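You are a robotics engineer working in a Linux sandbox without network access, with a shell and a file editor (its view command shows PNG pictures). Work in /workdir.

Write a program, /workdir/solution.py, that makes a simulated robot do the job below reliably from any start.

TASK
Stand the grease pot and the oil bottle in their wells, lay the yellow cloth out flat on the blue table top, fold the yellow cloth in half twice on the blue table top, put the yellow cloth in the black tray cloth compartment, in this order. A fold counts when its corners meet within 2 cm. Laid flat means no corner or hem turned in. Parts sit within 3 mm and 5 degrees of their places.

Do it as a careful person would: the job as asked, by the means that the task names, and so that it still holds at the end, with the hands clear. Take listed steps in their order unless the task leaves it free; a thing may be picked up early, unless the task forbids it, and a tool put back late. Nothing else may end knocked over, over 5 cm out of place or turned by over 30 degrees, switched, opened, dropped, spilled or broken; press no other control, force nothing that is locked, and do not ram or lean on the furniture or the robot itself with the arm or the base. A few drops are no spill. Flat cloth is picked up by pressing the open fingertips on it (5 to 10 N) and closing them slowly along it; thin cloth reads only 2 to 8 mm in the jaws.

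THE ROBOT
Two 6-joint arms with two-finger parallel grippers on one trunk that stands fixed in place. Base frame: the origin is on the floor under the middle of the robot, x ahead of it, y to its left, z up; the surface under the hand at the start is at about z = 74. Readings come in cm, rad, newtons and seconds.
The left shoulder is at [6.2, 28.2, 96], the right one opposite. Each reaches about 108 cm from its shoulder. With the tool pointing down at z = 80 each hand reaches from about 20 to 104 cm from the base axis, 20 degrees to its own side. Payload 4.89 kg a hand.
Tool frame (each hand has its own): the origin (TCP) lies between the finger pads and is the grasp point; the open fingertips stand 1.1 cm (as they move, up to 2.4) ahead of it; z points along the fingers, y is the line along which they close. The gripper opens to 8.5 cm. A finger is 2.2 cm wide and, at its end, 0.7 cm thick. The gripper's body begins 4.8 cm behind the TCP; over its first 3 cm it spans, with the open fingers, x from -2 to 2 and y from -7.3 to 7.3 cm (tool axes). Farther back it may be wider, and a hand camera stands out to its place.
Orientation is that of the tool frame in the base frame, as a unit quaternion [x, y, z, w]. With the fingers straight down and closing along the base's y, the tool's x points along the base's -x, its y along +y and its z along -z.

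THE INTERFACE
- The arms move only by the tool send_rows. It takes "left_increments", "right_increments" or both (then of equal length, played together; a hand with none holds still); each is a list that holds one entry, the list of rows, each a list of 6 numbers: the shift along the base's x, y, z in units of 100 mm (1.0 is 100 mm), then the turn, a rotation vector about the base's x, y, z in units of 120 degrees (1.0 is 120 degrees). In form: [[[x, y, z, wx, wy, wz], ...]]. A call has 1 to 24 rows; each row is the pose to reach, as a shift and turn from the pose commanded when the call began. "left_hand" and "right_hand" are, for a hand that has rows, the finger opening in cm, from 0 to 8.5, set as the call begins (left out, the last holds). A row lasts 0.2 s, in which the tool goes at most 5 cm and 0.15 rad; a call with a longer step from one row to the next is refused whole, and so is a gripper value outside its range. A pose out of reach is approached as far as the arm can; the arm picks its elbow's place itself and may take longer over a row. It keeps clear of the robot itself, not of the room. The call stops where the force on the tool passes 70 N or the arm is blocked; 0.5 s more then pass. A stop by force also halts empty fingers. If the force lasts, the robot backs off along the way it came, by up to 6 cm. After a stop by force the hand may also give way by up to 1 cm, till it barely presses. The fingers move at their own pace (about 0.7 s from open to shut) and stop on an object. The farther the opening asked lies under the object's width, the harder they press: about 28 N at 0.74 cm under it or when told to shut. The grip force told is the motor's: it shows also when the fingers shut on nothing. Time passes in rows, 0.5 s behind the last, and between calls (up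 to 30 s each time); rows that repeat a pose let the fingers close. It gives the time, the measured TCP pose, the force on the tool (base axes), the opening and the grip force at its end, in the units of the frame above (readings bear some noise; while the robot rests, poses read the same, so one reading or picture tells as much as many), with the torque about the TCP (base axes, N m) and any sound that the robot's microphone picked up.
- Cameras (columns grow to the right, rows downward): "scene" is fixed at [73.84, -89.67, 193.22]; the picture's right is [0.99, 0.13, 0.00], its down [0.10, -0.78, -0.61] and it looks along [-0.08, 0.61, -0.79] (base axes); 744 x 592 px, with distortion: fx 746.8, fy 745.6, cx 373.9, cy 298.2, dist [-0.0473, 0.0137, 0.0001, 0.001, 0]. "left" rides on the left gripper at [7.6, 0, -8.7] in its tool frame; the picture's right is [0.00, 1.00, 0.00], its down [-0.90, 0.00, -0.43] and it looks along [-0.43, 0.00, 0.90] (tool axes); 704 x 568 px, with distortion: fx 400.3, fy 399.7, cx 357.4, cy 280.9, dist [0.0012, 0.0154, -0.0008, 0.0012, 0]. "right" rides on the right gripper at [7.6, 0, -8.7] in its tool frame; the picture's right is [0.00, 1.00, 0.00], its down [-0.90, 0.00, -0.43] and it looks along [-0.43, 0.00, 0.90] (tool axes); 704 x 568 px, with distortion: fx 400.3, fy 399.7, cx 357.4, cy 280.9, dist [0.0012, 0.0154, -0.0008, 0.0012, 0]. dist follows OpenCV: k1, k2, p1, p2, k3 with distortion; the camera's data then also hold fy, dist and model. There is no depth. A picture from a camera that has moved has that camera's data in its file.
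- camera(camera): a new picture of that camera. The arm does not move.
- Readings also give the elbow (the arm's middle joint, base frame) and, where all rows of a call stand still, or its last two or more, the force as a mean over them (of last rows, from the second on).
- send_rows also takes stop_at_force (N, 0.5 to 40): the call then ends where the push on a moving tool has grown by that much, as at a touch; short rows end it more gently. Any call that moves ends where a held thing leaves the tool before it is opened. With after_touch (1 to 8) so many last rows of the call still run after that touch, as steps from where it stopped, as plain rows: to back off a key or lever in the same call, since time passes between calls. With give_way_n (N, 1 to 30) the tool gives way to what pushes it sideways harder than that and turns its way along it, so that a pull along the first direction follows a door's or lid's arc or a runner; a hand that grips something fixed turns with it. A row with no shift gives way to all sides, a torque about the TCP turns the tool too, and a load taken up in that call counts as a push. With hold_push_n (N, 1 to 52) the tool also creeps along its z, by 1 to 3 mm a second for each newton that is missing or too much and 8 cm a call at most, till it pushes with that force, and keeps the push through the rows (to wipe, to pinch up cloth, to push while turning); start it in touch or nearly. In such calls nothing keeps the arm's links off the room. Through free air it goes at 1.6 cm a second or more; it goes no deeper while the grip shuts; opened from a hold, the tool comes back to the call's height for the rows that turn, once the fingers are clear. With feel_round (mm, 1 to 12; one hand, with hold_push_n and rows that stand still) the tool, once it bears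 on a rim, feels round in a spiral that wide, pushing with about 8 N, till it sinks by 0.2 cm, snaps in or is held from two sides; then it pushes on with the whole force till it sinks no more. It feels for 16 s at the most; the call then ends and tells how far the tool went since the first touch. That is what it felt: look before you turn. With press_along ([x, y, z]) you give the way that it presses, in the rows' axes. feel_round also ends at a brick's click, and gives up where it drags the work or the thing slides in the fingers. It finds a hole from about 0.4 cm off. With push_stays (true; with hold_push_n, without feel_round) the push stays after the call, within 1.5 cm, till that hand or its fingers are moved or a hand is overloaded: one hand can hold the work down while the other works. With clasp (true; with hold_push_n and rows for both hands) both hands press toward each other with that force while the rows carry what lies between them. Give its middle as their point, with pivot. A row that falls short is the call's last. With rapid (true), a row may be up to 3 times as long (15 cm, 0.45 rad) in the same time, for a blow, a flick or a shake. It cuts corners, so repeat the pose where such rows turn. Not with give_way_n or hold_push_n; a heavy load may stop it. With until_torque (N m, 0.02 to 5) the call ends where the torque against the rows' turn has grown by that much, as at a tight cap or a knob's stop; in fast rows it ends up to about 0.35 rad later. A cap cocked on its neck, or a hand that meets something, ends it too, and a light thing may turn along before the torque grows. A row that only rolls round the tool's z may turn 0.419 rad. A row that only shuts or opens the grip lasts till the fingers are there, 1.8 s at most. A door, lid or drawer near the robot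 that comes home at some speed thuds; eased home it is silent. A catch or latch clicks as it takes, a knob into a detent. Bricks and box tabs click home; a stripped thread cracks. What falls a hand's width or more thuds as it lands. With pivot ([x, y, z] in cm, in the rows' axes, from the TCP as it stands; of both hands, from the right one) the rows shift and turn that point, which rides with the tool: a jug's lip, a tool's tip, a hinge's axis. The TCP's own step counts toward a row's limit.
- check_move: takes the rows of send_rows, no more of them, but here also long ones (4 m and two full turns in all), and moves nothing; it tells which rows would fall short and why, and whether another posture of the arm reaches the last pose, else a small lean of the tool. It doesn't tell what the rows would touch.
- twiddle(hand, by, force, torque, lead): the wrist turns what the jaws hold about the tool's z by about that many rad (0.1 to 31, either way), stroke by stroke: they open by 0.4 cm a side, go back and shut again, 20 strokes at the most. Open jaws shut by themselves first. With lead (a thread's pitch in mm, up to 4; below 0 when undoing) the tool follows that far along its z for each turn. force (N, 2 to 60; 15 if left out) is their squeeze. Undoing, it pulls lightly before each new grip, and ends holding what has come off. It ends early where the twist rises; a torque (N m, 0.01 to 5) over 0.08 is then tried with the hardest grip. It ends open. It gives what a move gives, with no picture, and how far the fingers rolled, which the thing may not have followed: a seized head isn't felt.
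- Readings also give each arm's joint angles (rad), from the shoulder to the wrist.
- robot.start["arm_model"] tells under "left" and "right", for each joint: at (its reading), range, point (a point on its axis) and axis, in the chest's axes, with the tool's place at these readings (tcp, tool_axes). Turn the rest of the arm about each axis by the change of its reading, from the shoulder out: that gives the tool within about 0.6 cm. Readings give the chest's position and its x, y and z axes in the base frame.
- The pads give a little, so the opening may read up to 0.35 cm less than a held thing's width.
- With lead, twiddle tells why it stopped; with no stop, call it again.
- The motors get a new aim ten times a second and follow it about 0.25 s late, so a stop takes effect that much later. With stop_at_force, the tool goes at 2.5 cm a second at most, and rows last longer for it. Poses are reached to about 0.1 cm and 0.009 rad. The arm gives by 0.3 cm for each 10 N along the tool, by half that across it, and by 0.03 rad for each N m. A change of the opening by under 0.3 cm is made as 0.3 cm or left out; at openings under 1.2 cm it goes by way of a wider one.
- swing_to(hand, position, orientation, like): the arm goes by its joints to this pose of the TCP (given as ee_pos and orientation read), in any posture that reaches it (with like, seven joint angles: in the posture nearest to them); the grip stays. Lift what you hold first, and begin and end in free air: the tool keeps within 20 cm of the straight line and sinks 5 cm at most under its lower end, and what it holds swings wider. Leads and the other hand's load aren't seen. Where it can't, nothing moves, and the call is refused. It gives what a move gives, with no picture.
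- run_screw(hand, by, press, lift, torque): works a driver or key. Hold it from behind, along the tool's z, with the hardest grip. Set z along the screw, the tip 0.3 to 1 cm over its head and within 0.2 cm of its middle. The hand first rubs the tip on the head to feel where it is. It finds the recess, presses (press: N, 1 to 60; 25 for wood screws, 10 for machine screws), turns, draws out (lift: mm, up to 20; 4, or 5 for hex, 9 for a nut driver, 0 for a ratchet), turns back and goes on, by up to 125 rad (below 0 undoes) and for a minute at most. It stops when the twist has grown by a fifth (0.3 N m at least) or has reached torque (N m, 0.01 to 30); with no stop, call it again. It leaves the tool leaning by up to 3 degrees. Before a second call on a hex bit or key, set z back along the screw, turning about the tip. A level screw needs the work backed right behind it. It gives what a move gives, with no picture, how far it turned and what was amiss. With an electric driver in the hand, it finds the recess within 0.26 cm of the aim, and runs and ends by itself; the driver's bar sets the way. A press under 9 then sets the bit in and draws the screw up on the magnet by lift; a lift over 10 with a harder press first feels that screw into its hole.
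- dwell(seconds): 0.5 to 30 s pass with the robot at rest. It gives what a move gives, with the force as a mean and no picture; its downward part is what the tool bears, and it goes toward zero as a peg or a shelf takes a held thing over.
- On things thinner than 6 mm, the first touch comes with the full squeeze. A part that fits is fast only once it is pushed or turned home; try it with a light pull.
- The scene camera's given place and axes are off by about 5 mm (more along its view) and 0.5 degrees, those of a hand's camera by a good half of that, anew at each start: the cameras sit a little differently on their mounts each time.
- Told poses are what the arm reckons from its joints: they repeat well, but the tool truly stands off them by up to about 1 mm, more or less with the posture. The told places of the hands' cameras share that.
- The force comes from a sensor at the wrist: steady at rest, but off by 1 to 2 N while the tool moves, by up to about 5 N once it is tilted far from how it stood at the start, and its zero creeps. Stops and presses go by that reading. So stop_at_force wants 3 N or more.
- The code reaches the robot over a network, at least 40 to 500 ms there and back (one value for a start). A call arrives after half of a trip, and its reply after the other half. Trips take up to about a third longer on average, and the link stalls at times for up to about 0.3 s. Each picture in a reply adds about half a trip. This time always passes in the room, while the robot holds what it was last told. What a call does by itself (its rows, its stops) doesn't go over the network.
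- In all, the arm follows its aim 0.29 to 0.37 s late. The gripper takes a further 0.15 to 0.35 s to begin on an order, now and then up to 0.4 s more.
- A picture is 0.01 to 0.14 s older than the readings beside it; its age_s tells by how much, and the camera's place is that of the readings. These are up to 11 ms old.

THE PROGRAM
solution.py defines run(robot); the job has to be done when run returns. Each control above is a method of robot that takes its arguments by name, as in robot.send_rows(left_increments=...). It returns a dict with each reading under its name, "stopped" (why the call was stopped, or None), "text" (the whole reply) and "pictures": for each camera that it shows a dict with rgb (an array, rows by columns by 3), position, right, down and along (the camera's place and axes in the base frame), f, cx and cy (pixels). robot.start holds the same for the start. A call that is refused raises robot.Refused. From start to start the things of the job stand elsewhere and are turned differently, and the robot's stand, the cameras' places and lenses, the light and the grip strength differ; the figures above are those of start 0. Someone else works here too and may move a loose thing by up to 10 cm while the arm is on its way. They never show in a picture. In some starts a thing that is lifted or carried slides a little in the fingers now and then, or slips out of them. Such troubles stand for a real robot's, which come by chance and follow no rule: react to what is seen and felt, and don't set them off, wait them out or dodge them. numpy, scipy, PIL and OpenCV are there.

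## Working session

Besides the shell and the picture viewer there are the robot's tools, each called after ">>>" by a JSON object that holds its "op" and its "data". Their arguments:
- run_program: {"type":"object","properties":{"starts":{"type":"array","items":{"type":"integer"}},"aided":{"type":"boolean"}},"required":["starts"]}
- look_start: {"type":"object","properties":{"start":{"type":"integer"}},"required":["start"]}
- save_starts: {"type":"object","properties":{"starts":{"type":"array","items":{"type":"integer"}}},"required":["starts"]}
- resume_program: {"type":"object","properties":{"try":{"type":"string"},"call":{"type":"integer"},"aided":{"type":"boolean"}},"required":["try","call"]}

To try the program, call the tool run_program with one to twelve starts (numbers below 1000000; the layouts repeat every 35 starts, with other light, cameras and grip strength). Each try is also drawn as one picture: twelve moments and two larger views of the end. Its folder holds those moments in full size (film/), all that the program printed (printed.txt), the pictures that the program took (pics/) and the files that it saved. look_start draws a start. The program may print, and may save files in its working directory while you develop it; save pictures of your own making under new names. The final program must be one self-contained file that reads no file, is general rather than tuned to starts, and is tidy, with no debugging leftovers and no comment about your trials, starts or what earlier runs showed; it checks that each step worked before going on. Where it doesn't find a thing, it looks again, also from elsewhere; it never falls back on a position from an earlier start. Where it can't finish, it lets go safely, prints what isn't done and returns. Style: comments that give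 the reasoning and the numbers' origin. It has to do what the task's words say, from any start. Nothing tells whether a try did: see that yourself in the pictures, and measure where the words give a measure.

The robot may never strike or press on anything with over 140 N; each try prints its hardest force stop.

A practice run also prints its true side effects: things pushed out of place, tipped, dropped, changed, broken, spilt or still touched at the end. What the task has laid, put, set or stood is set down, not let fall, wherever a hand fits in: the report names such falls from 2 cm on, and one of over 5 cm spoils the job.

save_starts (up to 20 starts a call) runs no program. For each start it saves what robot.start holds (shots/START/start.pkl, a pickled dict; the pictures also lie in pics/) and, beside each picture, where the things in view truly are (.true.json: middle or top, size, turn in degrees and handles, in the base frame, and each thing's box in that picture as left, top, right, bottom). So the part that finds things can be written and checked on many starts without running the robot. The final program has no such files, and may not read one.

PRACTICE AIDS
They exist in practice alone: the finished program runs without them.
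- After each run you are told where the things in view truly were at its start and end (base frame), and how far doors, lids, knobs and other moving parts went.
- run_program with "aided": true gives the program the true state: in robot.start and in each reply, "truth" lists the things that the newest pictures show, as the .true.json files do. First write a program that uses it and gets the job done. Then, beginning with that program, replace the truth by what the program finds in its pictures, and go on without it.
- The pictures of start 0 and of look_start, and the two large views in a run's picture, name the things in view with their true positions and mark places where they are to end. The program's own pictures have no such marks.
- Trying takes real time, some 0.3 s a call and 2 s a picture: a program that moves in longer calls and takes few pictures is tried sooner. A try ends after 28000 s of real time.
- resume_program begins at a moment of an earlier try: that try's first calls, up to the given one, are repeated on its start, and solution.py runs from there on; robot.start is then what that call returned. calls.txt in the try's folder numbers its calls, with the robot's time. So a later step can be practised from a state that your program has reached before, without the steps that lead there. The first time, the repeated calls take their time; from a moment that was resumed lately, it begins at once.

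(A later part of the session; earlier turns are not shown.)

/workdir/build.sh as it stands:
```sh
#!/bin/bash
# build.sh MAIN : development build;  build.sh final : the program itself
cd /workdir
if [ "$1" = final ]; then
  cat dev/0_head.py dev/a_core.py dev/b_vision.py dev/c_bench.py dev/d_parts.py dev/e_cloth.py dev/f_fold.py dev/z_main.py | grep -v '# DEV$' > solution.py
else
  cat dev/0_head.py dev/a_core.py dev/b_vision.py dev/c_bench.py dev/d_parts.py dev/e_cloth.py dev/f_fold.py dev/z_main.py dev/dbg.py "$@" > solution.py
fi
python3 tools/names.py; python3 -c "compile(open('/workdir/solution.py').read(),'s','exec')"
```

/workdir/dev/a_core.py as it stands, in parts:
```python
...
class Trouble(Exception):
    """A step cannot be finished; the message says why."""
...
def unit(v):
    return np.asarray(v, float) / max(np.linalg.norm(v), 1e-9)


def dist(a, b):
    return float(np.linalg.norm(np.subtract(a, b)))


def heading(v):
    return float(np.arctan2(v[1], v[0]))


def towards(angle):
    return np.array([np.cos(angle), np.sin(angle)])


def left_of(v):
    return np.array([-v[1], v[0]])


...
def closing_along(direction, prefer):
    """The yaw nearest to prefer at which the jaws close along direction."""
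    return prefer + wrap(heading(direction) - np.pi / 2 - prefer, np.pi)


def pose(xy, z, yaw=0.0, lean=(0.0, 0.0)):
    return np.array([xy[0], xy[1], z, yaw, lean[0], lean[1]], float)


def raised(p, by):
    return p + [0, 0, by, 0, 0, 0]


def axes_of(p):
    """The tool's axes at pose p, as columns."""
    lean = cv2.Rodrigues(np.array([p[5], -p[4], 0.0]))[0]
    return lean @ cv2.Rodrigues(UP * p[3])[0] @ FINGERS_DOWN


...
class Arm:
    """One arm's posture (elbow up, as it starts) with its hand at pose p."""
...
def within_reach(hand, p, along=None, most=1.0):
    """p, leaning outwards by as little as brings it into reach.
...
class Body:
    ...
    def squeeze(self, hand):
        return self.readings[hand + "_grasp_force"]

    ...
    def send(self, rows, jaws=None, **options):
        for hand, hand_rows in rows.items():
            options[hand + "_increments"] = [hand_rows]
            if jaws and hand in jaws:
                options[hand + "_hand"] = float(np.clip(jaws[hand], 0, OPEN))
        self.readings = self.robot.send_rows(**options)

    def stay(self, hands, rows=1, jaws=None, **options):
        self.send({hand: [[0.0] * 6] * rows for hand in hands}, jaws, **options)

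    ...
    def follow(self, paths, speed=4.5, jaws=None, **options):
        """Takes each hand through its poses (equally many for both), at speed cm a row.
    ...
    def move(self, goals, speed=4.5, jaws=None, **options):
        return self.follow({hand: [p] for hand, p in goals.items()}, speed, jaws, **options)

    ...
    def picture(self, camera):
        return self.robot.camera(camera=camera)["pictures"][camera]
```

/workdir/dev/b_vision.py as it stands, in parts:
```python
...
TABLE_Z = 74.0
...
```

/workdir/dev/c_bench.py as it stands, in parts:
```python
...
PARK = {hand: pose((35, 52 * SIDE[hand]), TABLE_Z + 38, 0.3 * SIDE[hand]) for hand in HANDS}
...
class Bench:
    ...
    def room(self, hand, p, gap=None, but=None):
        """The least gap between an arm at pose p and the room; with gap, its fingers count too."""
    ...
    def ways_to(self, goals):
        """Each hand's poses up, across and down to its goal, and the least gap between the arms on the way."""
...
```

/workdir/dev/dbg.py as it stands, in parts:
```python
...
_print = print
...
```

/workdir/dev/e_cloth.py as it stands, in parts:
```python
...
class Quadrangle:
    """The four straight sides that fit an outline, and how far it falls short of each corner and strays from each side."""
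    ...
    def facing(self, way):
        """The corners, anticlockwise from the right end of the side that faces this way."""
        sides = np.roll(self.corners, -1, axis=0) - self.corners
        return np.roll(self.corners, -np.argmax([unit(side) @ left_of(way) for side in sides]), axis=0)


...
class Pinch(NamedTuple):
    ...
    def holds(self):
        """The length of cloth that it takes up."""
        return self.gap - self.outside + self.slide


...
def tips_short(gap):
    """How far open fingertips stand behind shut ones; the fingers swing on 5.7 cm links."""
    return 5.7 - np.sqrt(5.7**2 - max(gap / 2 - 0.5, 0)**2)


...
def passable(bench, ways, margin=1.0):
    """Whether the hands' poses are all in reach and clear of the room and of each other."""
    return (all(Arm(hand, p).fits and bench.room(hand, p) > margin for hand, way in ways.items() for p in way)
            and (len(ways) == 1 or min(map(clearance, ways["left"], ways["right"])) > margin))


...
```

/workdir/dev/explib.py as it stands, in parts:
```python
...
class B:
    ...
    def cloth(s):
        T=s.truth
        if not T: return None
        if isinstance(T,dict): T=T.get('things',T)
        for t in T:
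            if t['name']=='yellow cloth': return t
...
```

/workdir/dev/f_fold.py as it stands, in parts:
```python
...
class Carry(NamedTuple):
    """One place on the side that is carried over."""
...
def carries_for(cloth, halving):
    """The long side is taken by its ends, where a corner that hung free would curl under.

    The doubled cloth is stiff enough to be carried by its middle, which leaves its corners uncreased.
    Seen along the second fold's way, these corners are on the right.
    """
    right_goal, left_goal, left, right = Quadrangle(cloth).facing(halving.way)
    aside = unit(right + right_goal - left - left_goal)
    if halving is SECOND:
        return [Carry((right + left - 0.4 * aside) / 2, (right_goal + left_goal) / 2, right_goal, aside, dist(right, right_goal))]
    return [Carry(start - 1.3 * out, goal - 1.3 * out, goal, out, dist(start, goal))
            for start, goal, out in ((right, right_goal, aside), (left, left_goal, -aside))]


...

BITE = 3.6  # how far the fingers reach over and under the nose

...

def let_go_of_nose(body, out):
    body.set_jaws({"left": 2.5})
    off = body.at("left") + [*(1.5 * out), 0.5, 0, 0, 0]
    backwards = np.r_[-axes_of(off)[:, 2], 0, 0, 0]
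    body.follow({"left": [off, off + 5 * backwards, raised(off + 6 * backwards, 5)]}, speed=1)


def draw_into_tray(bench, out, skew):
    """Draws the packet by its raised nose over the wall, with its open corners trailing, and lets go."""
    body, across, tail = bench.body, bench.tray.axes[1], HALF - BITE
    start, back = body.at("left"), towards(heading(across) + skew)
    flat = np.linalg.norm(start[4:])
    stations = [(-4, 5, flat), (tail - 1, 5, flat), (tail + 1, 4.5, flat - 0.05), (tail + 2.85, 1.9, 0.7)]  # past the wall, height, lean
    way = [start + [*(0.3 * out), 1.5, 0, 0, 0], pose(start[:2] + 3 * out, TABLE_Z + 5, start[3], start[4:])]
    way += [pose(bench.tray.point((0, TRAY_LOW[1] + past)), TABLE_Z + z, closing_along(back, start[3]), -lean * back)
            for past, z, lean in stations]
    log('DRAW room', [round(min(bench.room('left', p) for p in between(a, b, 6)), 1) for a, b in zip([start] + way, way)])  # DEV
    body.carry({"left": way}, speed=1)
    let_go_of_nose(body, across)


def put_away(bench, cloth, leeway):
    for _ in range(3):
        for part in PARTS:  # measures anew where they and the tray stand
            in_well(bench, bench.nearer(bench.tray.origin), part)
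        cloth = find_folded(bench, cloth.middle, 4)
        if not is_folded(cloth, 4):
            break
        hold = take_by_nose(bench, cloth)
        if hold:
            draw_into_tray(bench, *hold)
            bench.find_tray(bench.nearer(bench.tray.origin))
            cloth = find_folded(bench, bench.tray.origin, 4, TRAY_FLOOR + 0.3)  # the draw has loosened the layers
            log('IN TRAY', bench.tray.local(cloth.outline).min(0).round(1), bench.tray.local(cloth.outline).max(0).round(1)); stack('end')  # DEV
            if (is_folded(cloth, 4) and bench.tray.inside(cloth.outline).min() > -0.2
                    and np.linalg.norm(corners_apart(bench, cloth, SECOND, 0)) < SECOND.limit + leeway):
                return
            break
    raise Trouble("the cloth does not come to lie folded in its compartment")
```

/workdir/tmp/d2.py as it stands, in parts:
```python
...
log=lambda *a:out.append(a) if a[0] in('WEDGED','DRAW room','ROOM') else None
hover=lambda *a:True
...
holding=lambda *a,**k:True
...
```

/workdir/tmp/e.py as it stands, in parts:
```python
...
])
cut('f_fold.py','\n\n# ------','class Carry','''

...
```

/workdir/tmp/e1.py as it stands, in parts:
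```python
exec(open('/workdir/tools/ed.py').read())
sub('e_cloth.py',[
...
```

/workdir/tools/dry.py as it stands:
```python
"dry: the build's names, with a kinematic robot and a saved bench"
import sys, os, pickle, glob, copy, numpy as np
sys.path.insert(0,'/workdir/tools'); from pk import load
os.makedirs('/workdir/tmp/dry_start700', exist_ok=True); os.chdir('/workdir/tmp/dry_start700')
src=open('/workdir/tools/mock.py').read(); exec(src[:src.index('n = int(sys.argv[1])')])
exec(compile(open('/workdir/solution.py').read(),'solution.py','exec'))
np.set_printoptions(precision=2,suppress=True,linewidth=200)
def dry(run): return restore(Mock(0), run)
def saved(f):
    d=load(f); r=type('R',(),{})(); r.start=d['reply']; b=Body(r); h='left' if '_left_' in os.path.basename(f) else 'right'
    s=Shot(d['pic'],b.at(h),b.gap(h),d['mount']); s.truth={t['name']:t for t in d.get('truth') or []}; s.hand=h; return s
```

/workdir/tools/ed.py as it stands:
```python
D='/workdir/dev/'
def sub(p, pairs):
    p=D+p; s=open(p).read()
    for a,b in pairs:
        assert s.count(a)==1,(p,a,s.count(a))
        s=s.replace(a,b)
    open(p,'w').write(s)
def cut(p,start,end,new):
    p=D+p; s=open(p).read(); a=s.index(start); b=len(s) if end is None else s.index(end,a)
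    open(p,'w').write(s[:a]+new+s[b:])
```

View /workdir/tmp/m.jpg

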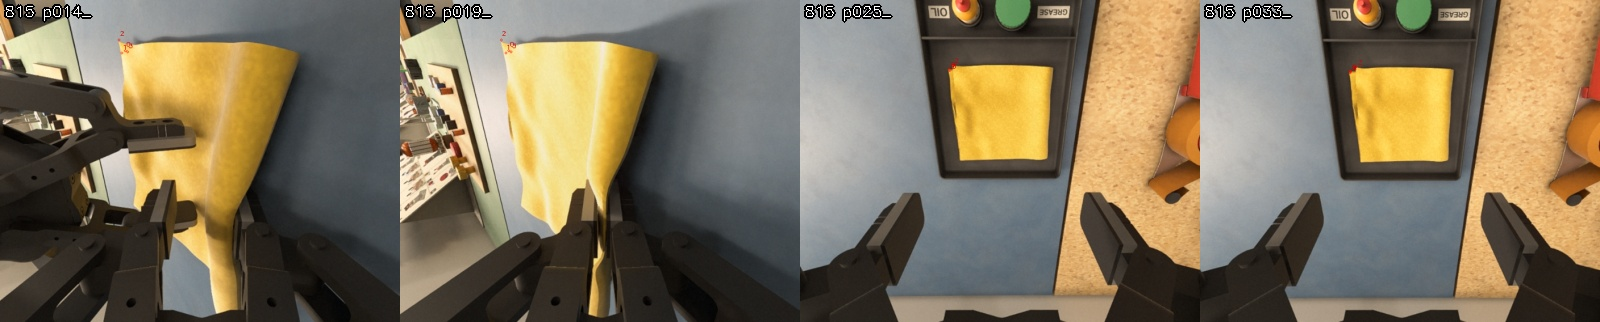

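```bash
cd /workdir && mkdir -p dev/bak071 && cp dev/[0a-fz]_*.py dev/bak071/ && python3 - <<'E'
exec(open('tools/ed.py').read())
cut('f_fold.py','BITE = 3.6','def let_go_of_nose','''BITE = 3.0  # how far the fingers reach over and under the nose


class Wedge(NamedTuple):
    """The left hand's poses at the packet's nose."""
    nose: np.ndarray
    out: np.ndarray  # the way in which the nose points
    lean: float
    skew: float      # of the hand to that way
    gap: float = 3.0

    def at(self, inside, z=TABLE_Z, aside=0.0):
        """The pose with the lower finger's outer edge so far under the nose, at height z.

        Laid flat, the 0.7 cm thick finger would trap the nose under its end. So it meets the nose steeply and then tips back.
        """
        lean = np.interp(inside, (0.3, 1.6), (0.35, self.lean))
        reach, short, back = self.gap / 2 + 0.7, tips_short(self.gap), towards(heading(self.out) + self.skew)
        return pose(self.nose + aside * left_of(self.out) - inside * self.out - (reach * np.cos(lean) + short * np.sin(lean)) * back,
                    z + reach * np.sin(lean) - short * np.cos(lean), closing_along(back, 0), -lean * back)

    def sawing(self, z):
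        """Sawing from side to side, the finger works its way under the nose instead of pushing it.

        It goes too far and comes back, which draws out the slack that it has pushed into the lowest layer.
        """
        strokes = [self.at(inside, z, 0.9 * (-1)**k * (0 < k < 12)) for k, inside in enumerate(np.linspace(-0.7, BITE + 1.2, 13))]
        return [self.at(-2, z), *strokes, self.at(BITE, z)]


def plan_wedge(bench, cloth):
    """The wedge, as flat and as square to the nose as leaves the wrist clear of the bottle, and the pinning hand's pose."""
    quad = Quadrangle(cloth)
    corners = quad.facing(bench.tray.axes[1])
    out = -left_of(unit(corners[1] - corners[0]))
    offsets = cloth.outline - quad.middle
    nose = quad.middle + out * np.max(offsets[np.abs(offsets @ left_of(out)) < 1.5] @ out)
    for (lean, skew), away in itertools.product(((0.85, 0), (0.85, -0.1), (0.85, -0.2), (0.8, -0.2), (0.75, -0.3), (0.7, -0.4)),
                                                (0.5, 0.6)):
        wedge = Wedge(nose, out, lean, skew)
        pin = within_reach("right", pose(nose - 6 * out, TABLE_Z, closing_along(left_of(out), heading(out)), away * out))
        if passable(bench, {"left": [wedge.at(inside) for inside in (-2, 0.3, 1.6, BITE + 1.2)], "right": [pin] * 4}, 0.4):
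            return wedge, pin
    raise Trouble("the folded cloth lies out of reach")


def take_by_nose(bench, cloth, wedge, pin):
    """Grips the packet's nose with the left hand; tells whether it holds."""
    body, pin_gap = bench.body, 5.0
    if not hover(bench, cloth, {"right": raised(pin, 10), "left": wedge.at(-4, TABLE_Z + 8)}, {"right": pin_gap, "left": wedge.gap}):
        return False
    body.move({"right": raised(pin, 3 - tips_short(pin_gap))})
    body.move({"right": raised(pin, -1.5)}, speed=0.5, stop_at_force=4)
    body.stay(["right"], 2, hold_push_n=4, push_stays=True)
    body.move({"left": wedge.at(-2, TABLE_Z + 1)})
    body.move({"left": wedge.at(-2, TABLE_Z - 1)}, speed=0.5, stop_at_force=3)
    body.follow({"left": wedge.sawing(body.at("left")[2] - wedge.at(-2, 0)[2] + 0.05)}, speed=0.5)
    body.picture('left')  # DEV
    # The lower finger stays put as the jaws shut; rising, it would roll the outer layer round the nose.
    down = axes_of(body.at("left"))[:, 1]
    for gap, travel in ((2, 0.5), (1.3, 0.35), (0, 0.45)):
        body.send({"left": [[*map(float, -np.sign(down[2]) * travel * down / 10), 0, 0, 0]] * 2}, {"left": gap})
    log('WEDGED', wedge.lean, wedge.skew, body.gap('left'), body.squeeze('left'))  # DEV
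    body.follow(bench.ways_to({"right": PARK["right"]})[0])
    if holding(body, ["left"]):
        return True
    let_go_of_nose(body, wedge.out)
    return False


''')
sub('f_fold.py',[('def draw_into_tray(bench, out, skew):','def draw_into_tray(bench, wedge):'),
('towards(heading(across) + skew)\n    flat','towards(heading(across) + wedge.skew)\n    flat'),
('''[(-4, 5, flat), (tail - 1, 5, flat), (tail + 1, 4.5, flat - 0.05), (tail + 2.85, 1.9, 0.7)]''','''[(-4, 5, flat), (tail - 1.6, 5, flat), (tail + 0.4, 4.5, flat - 0.05), (tail + 2.25, 1.9, 0.7)]'''),
('''[start + [*(0.3 * out), 1.5, 0, 0, 0], pose(start[:2] + 3 * out,''','''[start + [*(0.3 * wedge.out), 1.5, 0, 0, 0], pose(start[:2] + 3 * wedge.out,'''),
('''        hold = take_by_nose(bench, cloth)
        if hold:
            draw_into_tray(bench, *hold)
''','''        wedge, pin = plan_wedge(bench, cloth)
        if take_by_nose(bench, cloth, wedge, pin):
            draw_into_tray(bench, wedge)
'''),
('''        return [Carry((right + left - 0.4 * aside) / 2, (right_goal + left_goal) / 2, right_goal, aside, dist(right, right_goal))]''',
'''        goal = (right_goal + left_goal) / 2 + 0.3 * halving.way  # the outermost layer has the longest way round the crease
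        return [Carry((right + left) / 2, goal, right_goal, aside, dist(right, right_goal))]''')])
E
cat tmp/d2.py; grep -h -A0 "^APART 4" runs/06[4-8]_*/log.txt | cut -c9- | sed 's/  */ /g'; grep -B1 -A2 "STACK end" runs/068_start838/log.txt | grep -v STACK | cut -c1-150
```

```text
exec(open('/workdir/tools/dry.py').read())
out=[]
log=lambda *a:out.append(a) if a[0] in('WEDGED','DRAW room','ROOM') else None
hover=lambda *a:True
Body.picture=lambda *a:None
holding=lambda *a,**k:True
for d in sorted(glob.glob('/workdir/runs/06[345]_*')+glob.glob('/workdir/runs/055_*')):
    run=os.path.basename(d); fs=sorted(glob.glob(d+'/p*find_cloth*'))
    if not fs: continue
    bench=dry(run); res=[]; out.clear(); done=set()
    for f in fs[::-1]:
        s0=saved(f); t=s0.truth.get('yellow cloth')
        if not t: continue
        cl=cloth_in(bench,s0,np.array(t['centre'][:2]))
        if cl is None or not is_neat(cl): continue
        n=4 if cl.area<330 else 2 if cl.area<600 else 1
        if n in done or bench.tray.outside(cl.middle)<0: continue
        done.add(n)
        try:
            if n==4:
                h=take_by_nose(bench,cl); draw_into_tray(bench,*h); res.append((out[-2][1:3],min(out[-1][1][1:])))
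            else:
                H=(FIRST,SECOND)[n-1]; res.append(('ok' if plan_fold(bench,cl,H) else 'NO')+f'{n}'+('' if n>1 or has_room(bench,cl) else f'NOROOM {out[-1]}'))
        except Trouble as e: res.append(f'{n}:{e} {cl.middle.round()}')
    _print(run,res)
0 [0.3 0.3] [-0.6 -0.7] true [0.5 0.3] dz 1.1 3d 1.1 n4

0 [0.3 1.5] [-0.3 -0.5] true [0.5 1. ] dz 2.0 3d 2.1 n4

0 [0.5 0.8] [-0.1 -0.3] true [0.6 0.4] dz 2.0 3d 2.0 n4

0 [1.4 0.3] [-0.1 0.3] true [1.1 0.9] dz 1.1 3d 1.7 n4

0 [2. 0.2] [0.9 0.4] true [1.6 0.8] dz 0.7 3d 2.0 n4

0 [0.1 0.8] [ 1.9 -0. ] true [2.1 0.6] dz 1.2 3d 2.1 n4

0 [0.9 0.7] [ 1.8 -0. ] true [2. 0.5] dz 1.3 3d 2.0 n4

0 [0. 0.5] [ 2. -0.1] true [2. 0.5] dz 1.2 3d 2.0 n4

0 [1.2 0.3] [0.3 0.1] true [1.6 0.6] dz 1.1 3d 1.8 n4

0 [0.5 1. ] [-0.3 0.2] true [0.8 1.1] dz 0.6 3d 1.2 n4

0 [2.5 0.7] [-0.3 -0.4] true [1.5 1.8] dz 1.2 3d 2.3 n4

0 [2.5 0.2] [-0.2 -0.3] true [1.4 1.7] dz 1.3 3d 2.3 n4

0 [0.4 0.2] [-0.1 -0.3] true [1.4 1.6] dz 1.2 3d 2.3 n4

0 [2.7 0.2] [0. 0.1] true [0.6 1. ] dz 1.5 3d 1.6 n4

0 [0.2 0.2] [-0.6 -0.5] true [1.1 0.4] dz 1.1 3d 1.6 n4

0 [0.9 0.8] [ 0.2 -0.2] true [1.9 0.5] dz 1.5 3d 2.4 n4

0 [0.5 0.2] [-0.4 -0.3] true [0.7 0.9] dz 0.8 3d 1.2 n4

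0 [1.1 0.2] [-0.6 -0.2] true [0.7 1. ] dz 0.9 3d 1.3 n4

0 [2.6 0.9] [1.5 0.3] true [2. 1.1] dz 1.2 3d 2.4 n4

0 [0. 0.2] [-0.1 -0.6] true [0.8 0.8] dz 0.8 3d 1.2 n4

0 [0.4 0.2] [-0.1 -0.2] true [0.4 0.3] dz 1.2 3d 1.3 n4

0 [0.1 0.2] [-0.6 -0.8] true [0.2 1.9] dz 0.4 3d 1.9 n4

0 [0.6 0.4] [-0.2 -0.4] true [0.5 1.9] dz 0.6 3d 2.0 n4

0 [1.5 1.5] [ 0.7 -0.4] true [1.3 0.4] dz 0.6 3d 1.4 n4

0 [1.4 0.3] [ 0.2 -0.4] true [1.3 0.3] dz 0.4 3d 1.4 n4

0 [2.7 0.3] [2.5 0.1] true [2.6 0.7] dz 0.4 3d 2.8 n4

0 [1.8 0.2] [ 0.7 -0.5] true [1.9 1.4] dz 0.8 3d 2.1 n4

0 [1.8 0.3] [ 0.6 -0.3] true [1.9 1.5] dz 0.8 3d 2.2 n4

0 [1.9 0.7] [ 1. -0.3] true [2. 1.5] dz 0.9 3d 2.3 n4

0 [1.1 0.3] [-0.2 -0.4] true [1.5 0.8] dz 0.5 3d 1.8 n4

0 [0.2 0.9] [0.2 0.2] true [1.3 0.8] dz 0.8 3d 1.5 n4

0 [1. 0.6] [1.4 0. ] true [2.3 0.6] dz 0.5 3d 2.4 n4

0 [0.3 0.2] [-0.4 -0.5] true [0.5 0.9] dz 1.6 3d 1.9 n4

0 [1.2 0.3] [0.3 0. ] true [0.9 0.8] dz 1.3 3d 1.7 n4

0 [0.1 0. ] [-0.6 -0.1] true [0.5 1.8] dz 0.5 3d 1.8 n4

0 [0.9 0.1] [0.1 0.1] true [0.8 1.4] dz 0.5 3d 1.5 n4

0 [0.3 0.2] [-1.5 0. ] true [0.6 1.2] dz 0.8 3d 1.5 n4

0 [1.2 0.2] [-0.1 -0.4] true [1.2 1.1] dz 1.0 3d 1.9 n4

0 [1.8 1.5] [-0.4 0. ] true [1.5 1.1] dz 0.9 3d 2.0 n4
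IN TRAY [-8.  -7.4] [8.3 8. ]
FOLDED? 4 [-2.6 -0.2 -0.2  0.5] [0.9 0.  0.5 0.5] [0.1 0.1 0.5 0.1] ridges 0 0
Attempt 1 at the cloth has failed: the cloth does not come to lie folded in its compartment.
--
IN TRAY [-8.9 -8. ] [8.  8.5]
FOLDED? 4 [-0.4  0.   0.3  0.5] [1.1 0.2 0.6 0.4] [0.1 0.2 0.3 0.3] ridges 29 0
   #683 [ 3317] t=1295.1 n=7 {'left': 8.5}  l [59.99, 22.09, 82.85, 0.72, -0.0, 0.01] F[0.6, -0.6, 0.1] g8.52/0.1 | r [34.96, -51.99, 112.0, -0.3, -0.
```

```bash
cd /workdir && sed -i "s/h=take_by_nose(bench,cl); draw_into_tray(bench,\*h); res.append((out\[-2\]\[1:3\],min(out\[-1\]\[1\]\[1:\])))/w,pin=plan_wedge(bench,cl); take_by_nose(bench,cl,w,pin); draw_into_tray(bench,w); res.append((out[-2][1:3],pin[4:].round(2).tolist(),min(out[-1][1][1:])))/; s#06\[345\]_#06[3458]_#" tmp/d2.py && sed -i 's/if n in done or/if n!=4 or n in done or/' tmp/d2.py && timeout 500 python3 tmp/d2.py 2>&1 | grep -v '\[\]$' | cut -c1-120; cat dev/t_all.py
```

```text
Traceback (most recent call last):
  File "/workdir/tmp/d2.py", line 21, in <module>
    w,pin=plan_wedge(bench,cl); take_by_nose(bench,cl,w,pin); draw_into_tray(bench,w); res.append((out[-2][1:3],pin[4:].
          ^^^^^^^^^^
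NameError: name 'plan_wedge' is not defined
class Late(Exception): pass
_send2 = Body.send
def send2(self, *a, **k):
    if time.time() - _T0 > LIMIT: raise Late()
    _send2(self, *a, **k)
Body.send = send2
LIMIT = 3900
_run = run
def run(robot):
    try: _run(robot)
    except Late: log('LATE')
    except Exception:
        import traceback; log(traceback.format_exc()); print('EXC')
```

```bash
cd /workdir && sed -i 's/^LIMIT = .*/LIMIT = 2700/' dev/t_all.py && ./build.sh dev/t_all.py && timeout 500 python3 tmp/d2.py 2>&1 | grep -v '\[\]$' | cut -c1-120
```

```text
undefined []
unused ['START', '_picture', 'restore', 'stage']
055_start700 [((0.85, 0), [0.03, 0.5], 1.1)]
055_start701 [((0.85, 0), [-0.05, 0.5], 1.1)]
055_start702 [((0.85, 0), [0.15, 0.48], 1.1)]
055_start703 [((0.85, -0.1), [0.02, 0.5], 1.1)]
055_start704 [((0.85, 0), [-0.12, 0.48], 1.1)]
055_start705 [((0.85, -0.1), [0.01, 0.5], 0.7)]
055_start706 [((0.85, 0), [0.06, 0.5], 1.1)]
055_start711 [((0.85, 0), [0.03, 0.5], 1.1)]
055_start712 [((0.85, -0.2), [-0.05, 0.5], 1.0)]
055_start724 [((0.75, -0.3), [-0.06, 0.5], 0.8)]
055_start725 ['4:the folded cloth lies out of reach [ 55. -49.]']
055_start733 [((0.85, -0.2), [-0.03, 0.5], 1.0)]
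063_start700 [((0.85, 0), [0.01, 0.5], 1.1)]
063_start702 [((0.85, 0), [0.02, 0.5], 1.1)]
063_start703 [((0.85, -0.1), [-0.01, 0.5], 0.5)]
063_start711 [((0.85, 0), [0.03, 0.5], 1.1)]
063_start735 [((0.85, 0), [0.04, 0.5], 1.1)]
063_start736 [((0.85, 0), [-0.05, 0.5], 1.1)]
063_start737 [((0.85, 0), [0.05, 0.5], 1.1)]
063_start738 [((0.85, 0), [-0.01, 0.5], 1.1)]
063_start746 [((0.85, 0), [0.0, 0.5], 1.1)]
064_start703 [((0.8, -0.2), [-0.03, 0.5], 1.0)]
064_start704 [((0.85, 0), [0.04, 0.5], 1.1)]
064_start711 [((0.85, 0), [-0.02, 0.5], 1.1)]
064_start735 [((0.85, 0), [0.01, 0.5], 1.1)]
064_start739 [((0.85, 0), [0.01, 0.5], 1.1)]
064_start746 [((0.85, 0), [-0.04, 0.5], 1.1)]
064_start781 [((0.85, 0), [-0.0, 0.5], 1.1)]
065_start810 [((0.8, -0.2), [-0.02, 0.5], 1.0)]
065_start813 [((0.85, 0), [0.02, 0.5], 1.1)]
065_start818 [((0.8, -0.2), [-0.06, 0.5], 1.0)]
065_start820 [((0.85, 0), [0.06, 0.5], 1.1)]
065_start821 [((0.85, -0.2), [-0.01, 0.5], 1.0)]
068_start811 [((0.85, 0), [0.02, 0.5], 1.1)]
068_start815 [((0.85, 0), [0.04, 0.5], 1.1)]
068_start822 [((0.85, 0), [-0.04, 0.5], 1.1)]
068_start823 [((0.85, 0), [0.05, 0.5], 1.1)]
068_start824 [((0.85, 0), [0.04, 0.5], 1.1)]
068_start825 [((0.85, -0.2), [0.02, 0.5], 1.0)]
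068_start826 [((0.85, 0), [0.02, 0.5], 1.1)]
068_start827 [((0.85, -0.1), [0.05, 0.5], 1.1)]
068_start828 [((0.85, 0), [0.03, 0.5], 1.1)]
068_start830 [((0.85, 0), [0.01, 0.5], 1.1)]
068_start838 [((0.85, 0), [0.01, 0.5], 1.1)]
```

```bash
cd /workdir && cat > tmp/d4.py <<'E'
exec(open('/workdir/tools/dry.py').read())
for run in ('055_start725','068_start830'):
    bench=dry(run); _print(run,bench.low,bench.high)
    for x in (48,55,62):
      row=[]
      for y in (-44,-41,-38):
        nose=np.array([x,y+0.]); out=np.array([0,1.]); r=[]
        w=Wedge(nose,out,0.85,0); pin=within_reach("right", pose(nose - 6 * out, TABLE_Z, closing_along(left_of(out), heading(out)), 0.5 * out))
        row.append(([(int(Arm('left',w.at(i)).fits),round(Arm('left',w.at(i)).stretch),round(bench.room('left',w.at(i)),1)) for i in (-2,4.2)],int(Arm('right',pin).fits),round(bench.room('right',pin),1)))
      _print(x,*row)
E
python3 tmp/d4.py; sed -n '/^def lane/,/^def release_height/p;/^def has_room/,$p' dev/e_cloth.py; grep -n LONGEST dev/a_core.py | head -3
```

```text
055_start725 [ 20.   -67.75] [91.  6.]
48 ([(1, 77, 4.6), (1, 75, 1.1)], 1, 4.2) ([(1, 74, 4.6), (1, 72, 1.1)], 1, 4.2) ([(1, 72, 4.6), (1, 70, 1.1)], 1, 4.2)
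55 ([(0, 81, 4.6), (1, 79, 1.1)], 1, 4.2) ([(1, 78, 4.6), (1, 76, 1.1)], 1, 4.2) ([(1, 76, 4.6), (1, 74, 1.1)], 1, 4.2)
62 ([(0, 85, 4.6), (0, 83, 1.1)], 1, 4.2) ([(0, 82, 4.6), (0, 80, 1.1)], 1, 4.2) ([(1, 80, 4.6), (1, 78, 1.1)], 1, 4.2)
068_start830 [ 19.5 -68. ] [90.   5.5]
48 ([(1, 77, 4.6), (1, 75, 1.1)], 1, 4.2) ([(1, 74, 4.6), (1, 72, 1.1)], 1, 4.2) ([(1, 72, 4.6), (1, 70, 1.1)], 1, 4.2)
55 ([(0, 81, 4.6), (1, 79, 1.1)], 1, 4.2) ([(1, 78, 4.6), (1, 76, 1.1)], 1, 4.2) ([(1, 76, 4.6), (1, 74, 1.1)], 1, 4.2)
62 ([(0, 85, 4.6), (0, 83, 1.1)], 1, 4.2) ([(0, 82, 4.6), (0, 80, 1.1)], 1, 4.2) ([(1, 80, 4.6), (1, 78, 1.1)], 1, 4.2)
def lane(bench, width=0.0):
    """Where so wide a cloth is laid down: from this far x to this near x, along this y.

    Nearer in than 46 cm the wrists crowd each other, the knuckles need 9 cm to the wall, and the
    folds need room beside the tray. A draw of 37 cm, more than the cloth's length, drags its far hem straight.
    """
    near = max(bench.low[0] + 6, 46)
    tray_side = bench.tray.point([TRAY_LOW, (TRAY_HIGH[0], TRAY_LOW[1])])[:, 1].min()
    return min(near + 37, bench.high[0] - 9), near, tray_side - max(21, width / 2 + 5)


def release_height(lean):
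def has_room(bench, cloth):
    """Whether the open cloth lies square, all on the blue top, clear of the tray, and in reach for folding."""
    corners = Quadrangle(cloth).facing(AHEAD)
    log('ROOM', round(heading(corners[0] - corners[3]), 2), bench.tray.outside(cloth.outline).min().round(1), (corners - bench.low).min().round(1))  # DEV
    return (abs(heading(corners[0] - corners[3])) < 0.35 and np.all(corners > bench.low) and np.all(corners < bench.high)
            and bench.tray.outside(cloth.outline).min() > 2.5 and plan_fold(bench, cloth, FIRST) is not None)


def lay_flat(bench, anew):
    """Lays the cloth out; gives its outline. With anew it is laid at least once, even if it lies flat."""
    near, tried = (bench.low + bench.high) / 2 + [-5, -3], []
    for round_ in range(14):
        cloth = find_cloth(bench, near)
        log('CLOTH', round(cloth.area), cloth_truth(), [(round(c.doubt, 1), nearest_own(c.tip)) for c in corners_of(cloth) if c.doubt != 12])  # DEV
        if is_open(cloth) and (round_ or not anew) and has_room(bench, cloth):
            cloth, tips_flat = settle_tips(bench, cloth)
            if unevenness(cloth) <= 1 and tips_flat:
                return cloth
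        near = cloth.middle
        lay = plan_lay(bench, cloth, tried) if len(tried) < 4 else None
        if lay is None:
            fetch(bench, cloth)
            tried = []
            continue
        grips = take(bench, cloth, lay.grips)
        if grips:
            lay.hold(grips)
            tried = [spread(bench, lay)]
            near = np.mean(tried[0], axis=0) + 12.5 * AHEAD
        else:
            tried.append([p[:2] for p in lay.starts.values()])
    raise Trouble("the cloth does not come to lie flat")
91:LONGEST = 80.0     # of 81.7 stretched out; beyond it the elbow has to race
115:        self.fits = 22 < self.stretch <= LONGEST and abs(p[3] - self.bearing) < ROLL_LIMIT
164:        if Arm(hand, leaning).stretch <= LONGEST - 0.5:
```

```bash
cd /workdir && python3 - <<'E'
exec(open('tools/ed.py').read())
sub('f_fold.py',[('''    lean: float
    skew: float      # of the hand to that way
''','''    steep: float     # the fingers' lean as they meet the nose
    lean: float      # and as they grip it
    skew: float      # of the hand to that way
'''),
('(0.35, self.lean))','(self.steep, self.lean))'),
('''    for (lean, skew), away in itertools.product(((0.85, 0), (0.85, -0.1), (0.85, -0.2), (0.8, -0.2), (0.75, -0.3), (0.7, -0.4)),
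                                                (0.5, 0.6)):
        wedge = Wedge(nose, out, lean, skew)
''','''    stances = ((0.85, 0), (0.85, -0.1), (0.85, -0.2), (0.8, -0.2), (0.75, -0.3), (0.7, -0.4))
    for steep, stance, away in itertools.product((0.35, 0.5, 0.7), stances, (0.5, 0.6)):
        wedge = Wedge(nose, out, steep, *stance)
'''),
("log('WEDGED', wedge.lean,","log('WEDGED', wedge.steep, wedge.lean,")])
E
./build.sh dev/t_all.py
```

```text
undefined []
unused ['START', '_picture', 'restore', 'stage']
```

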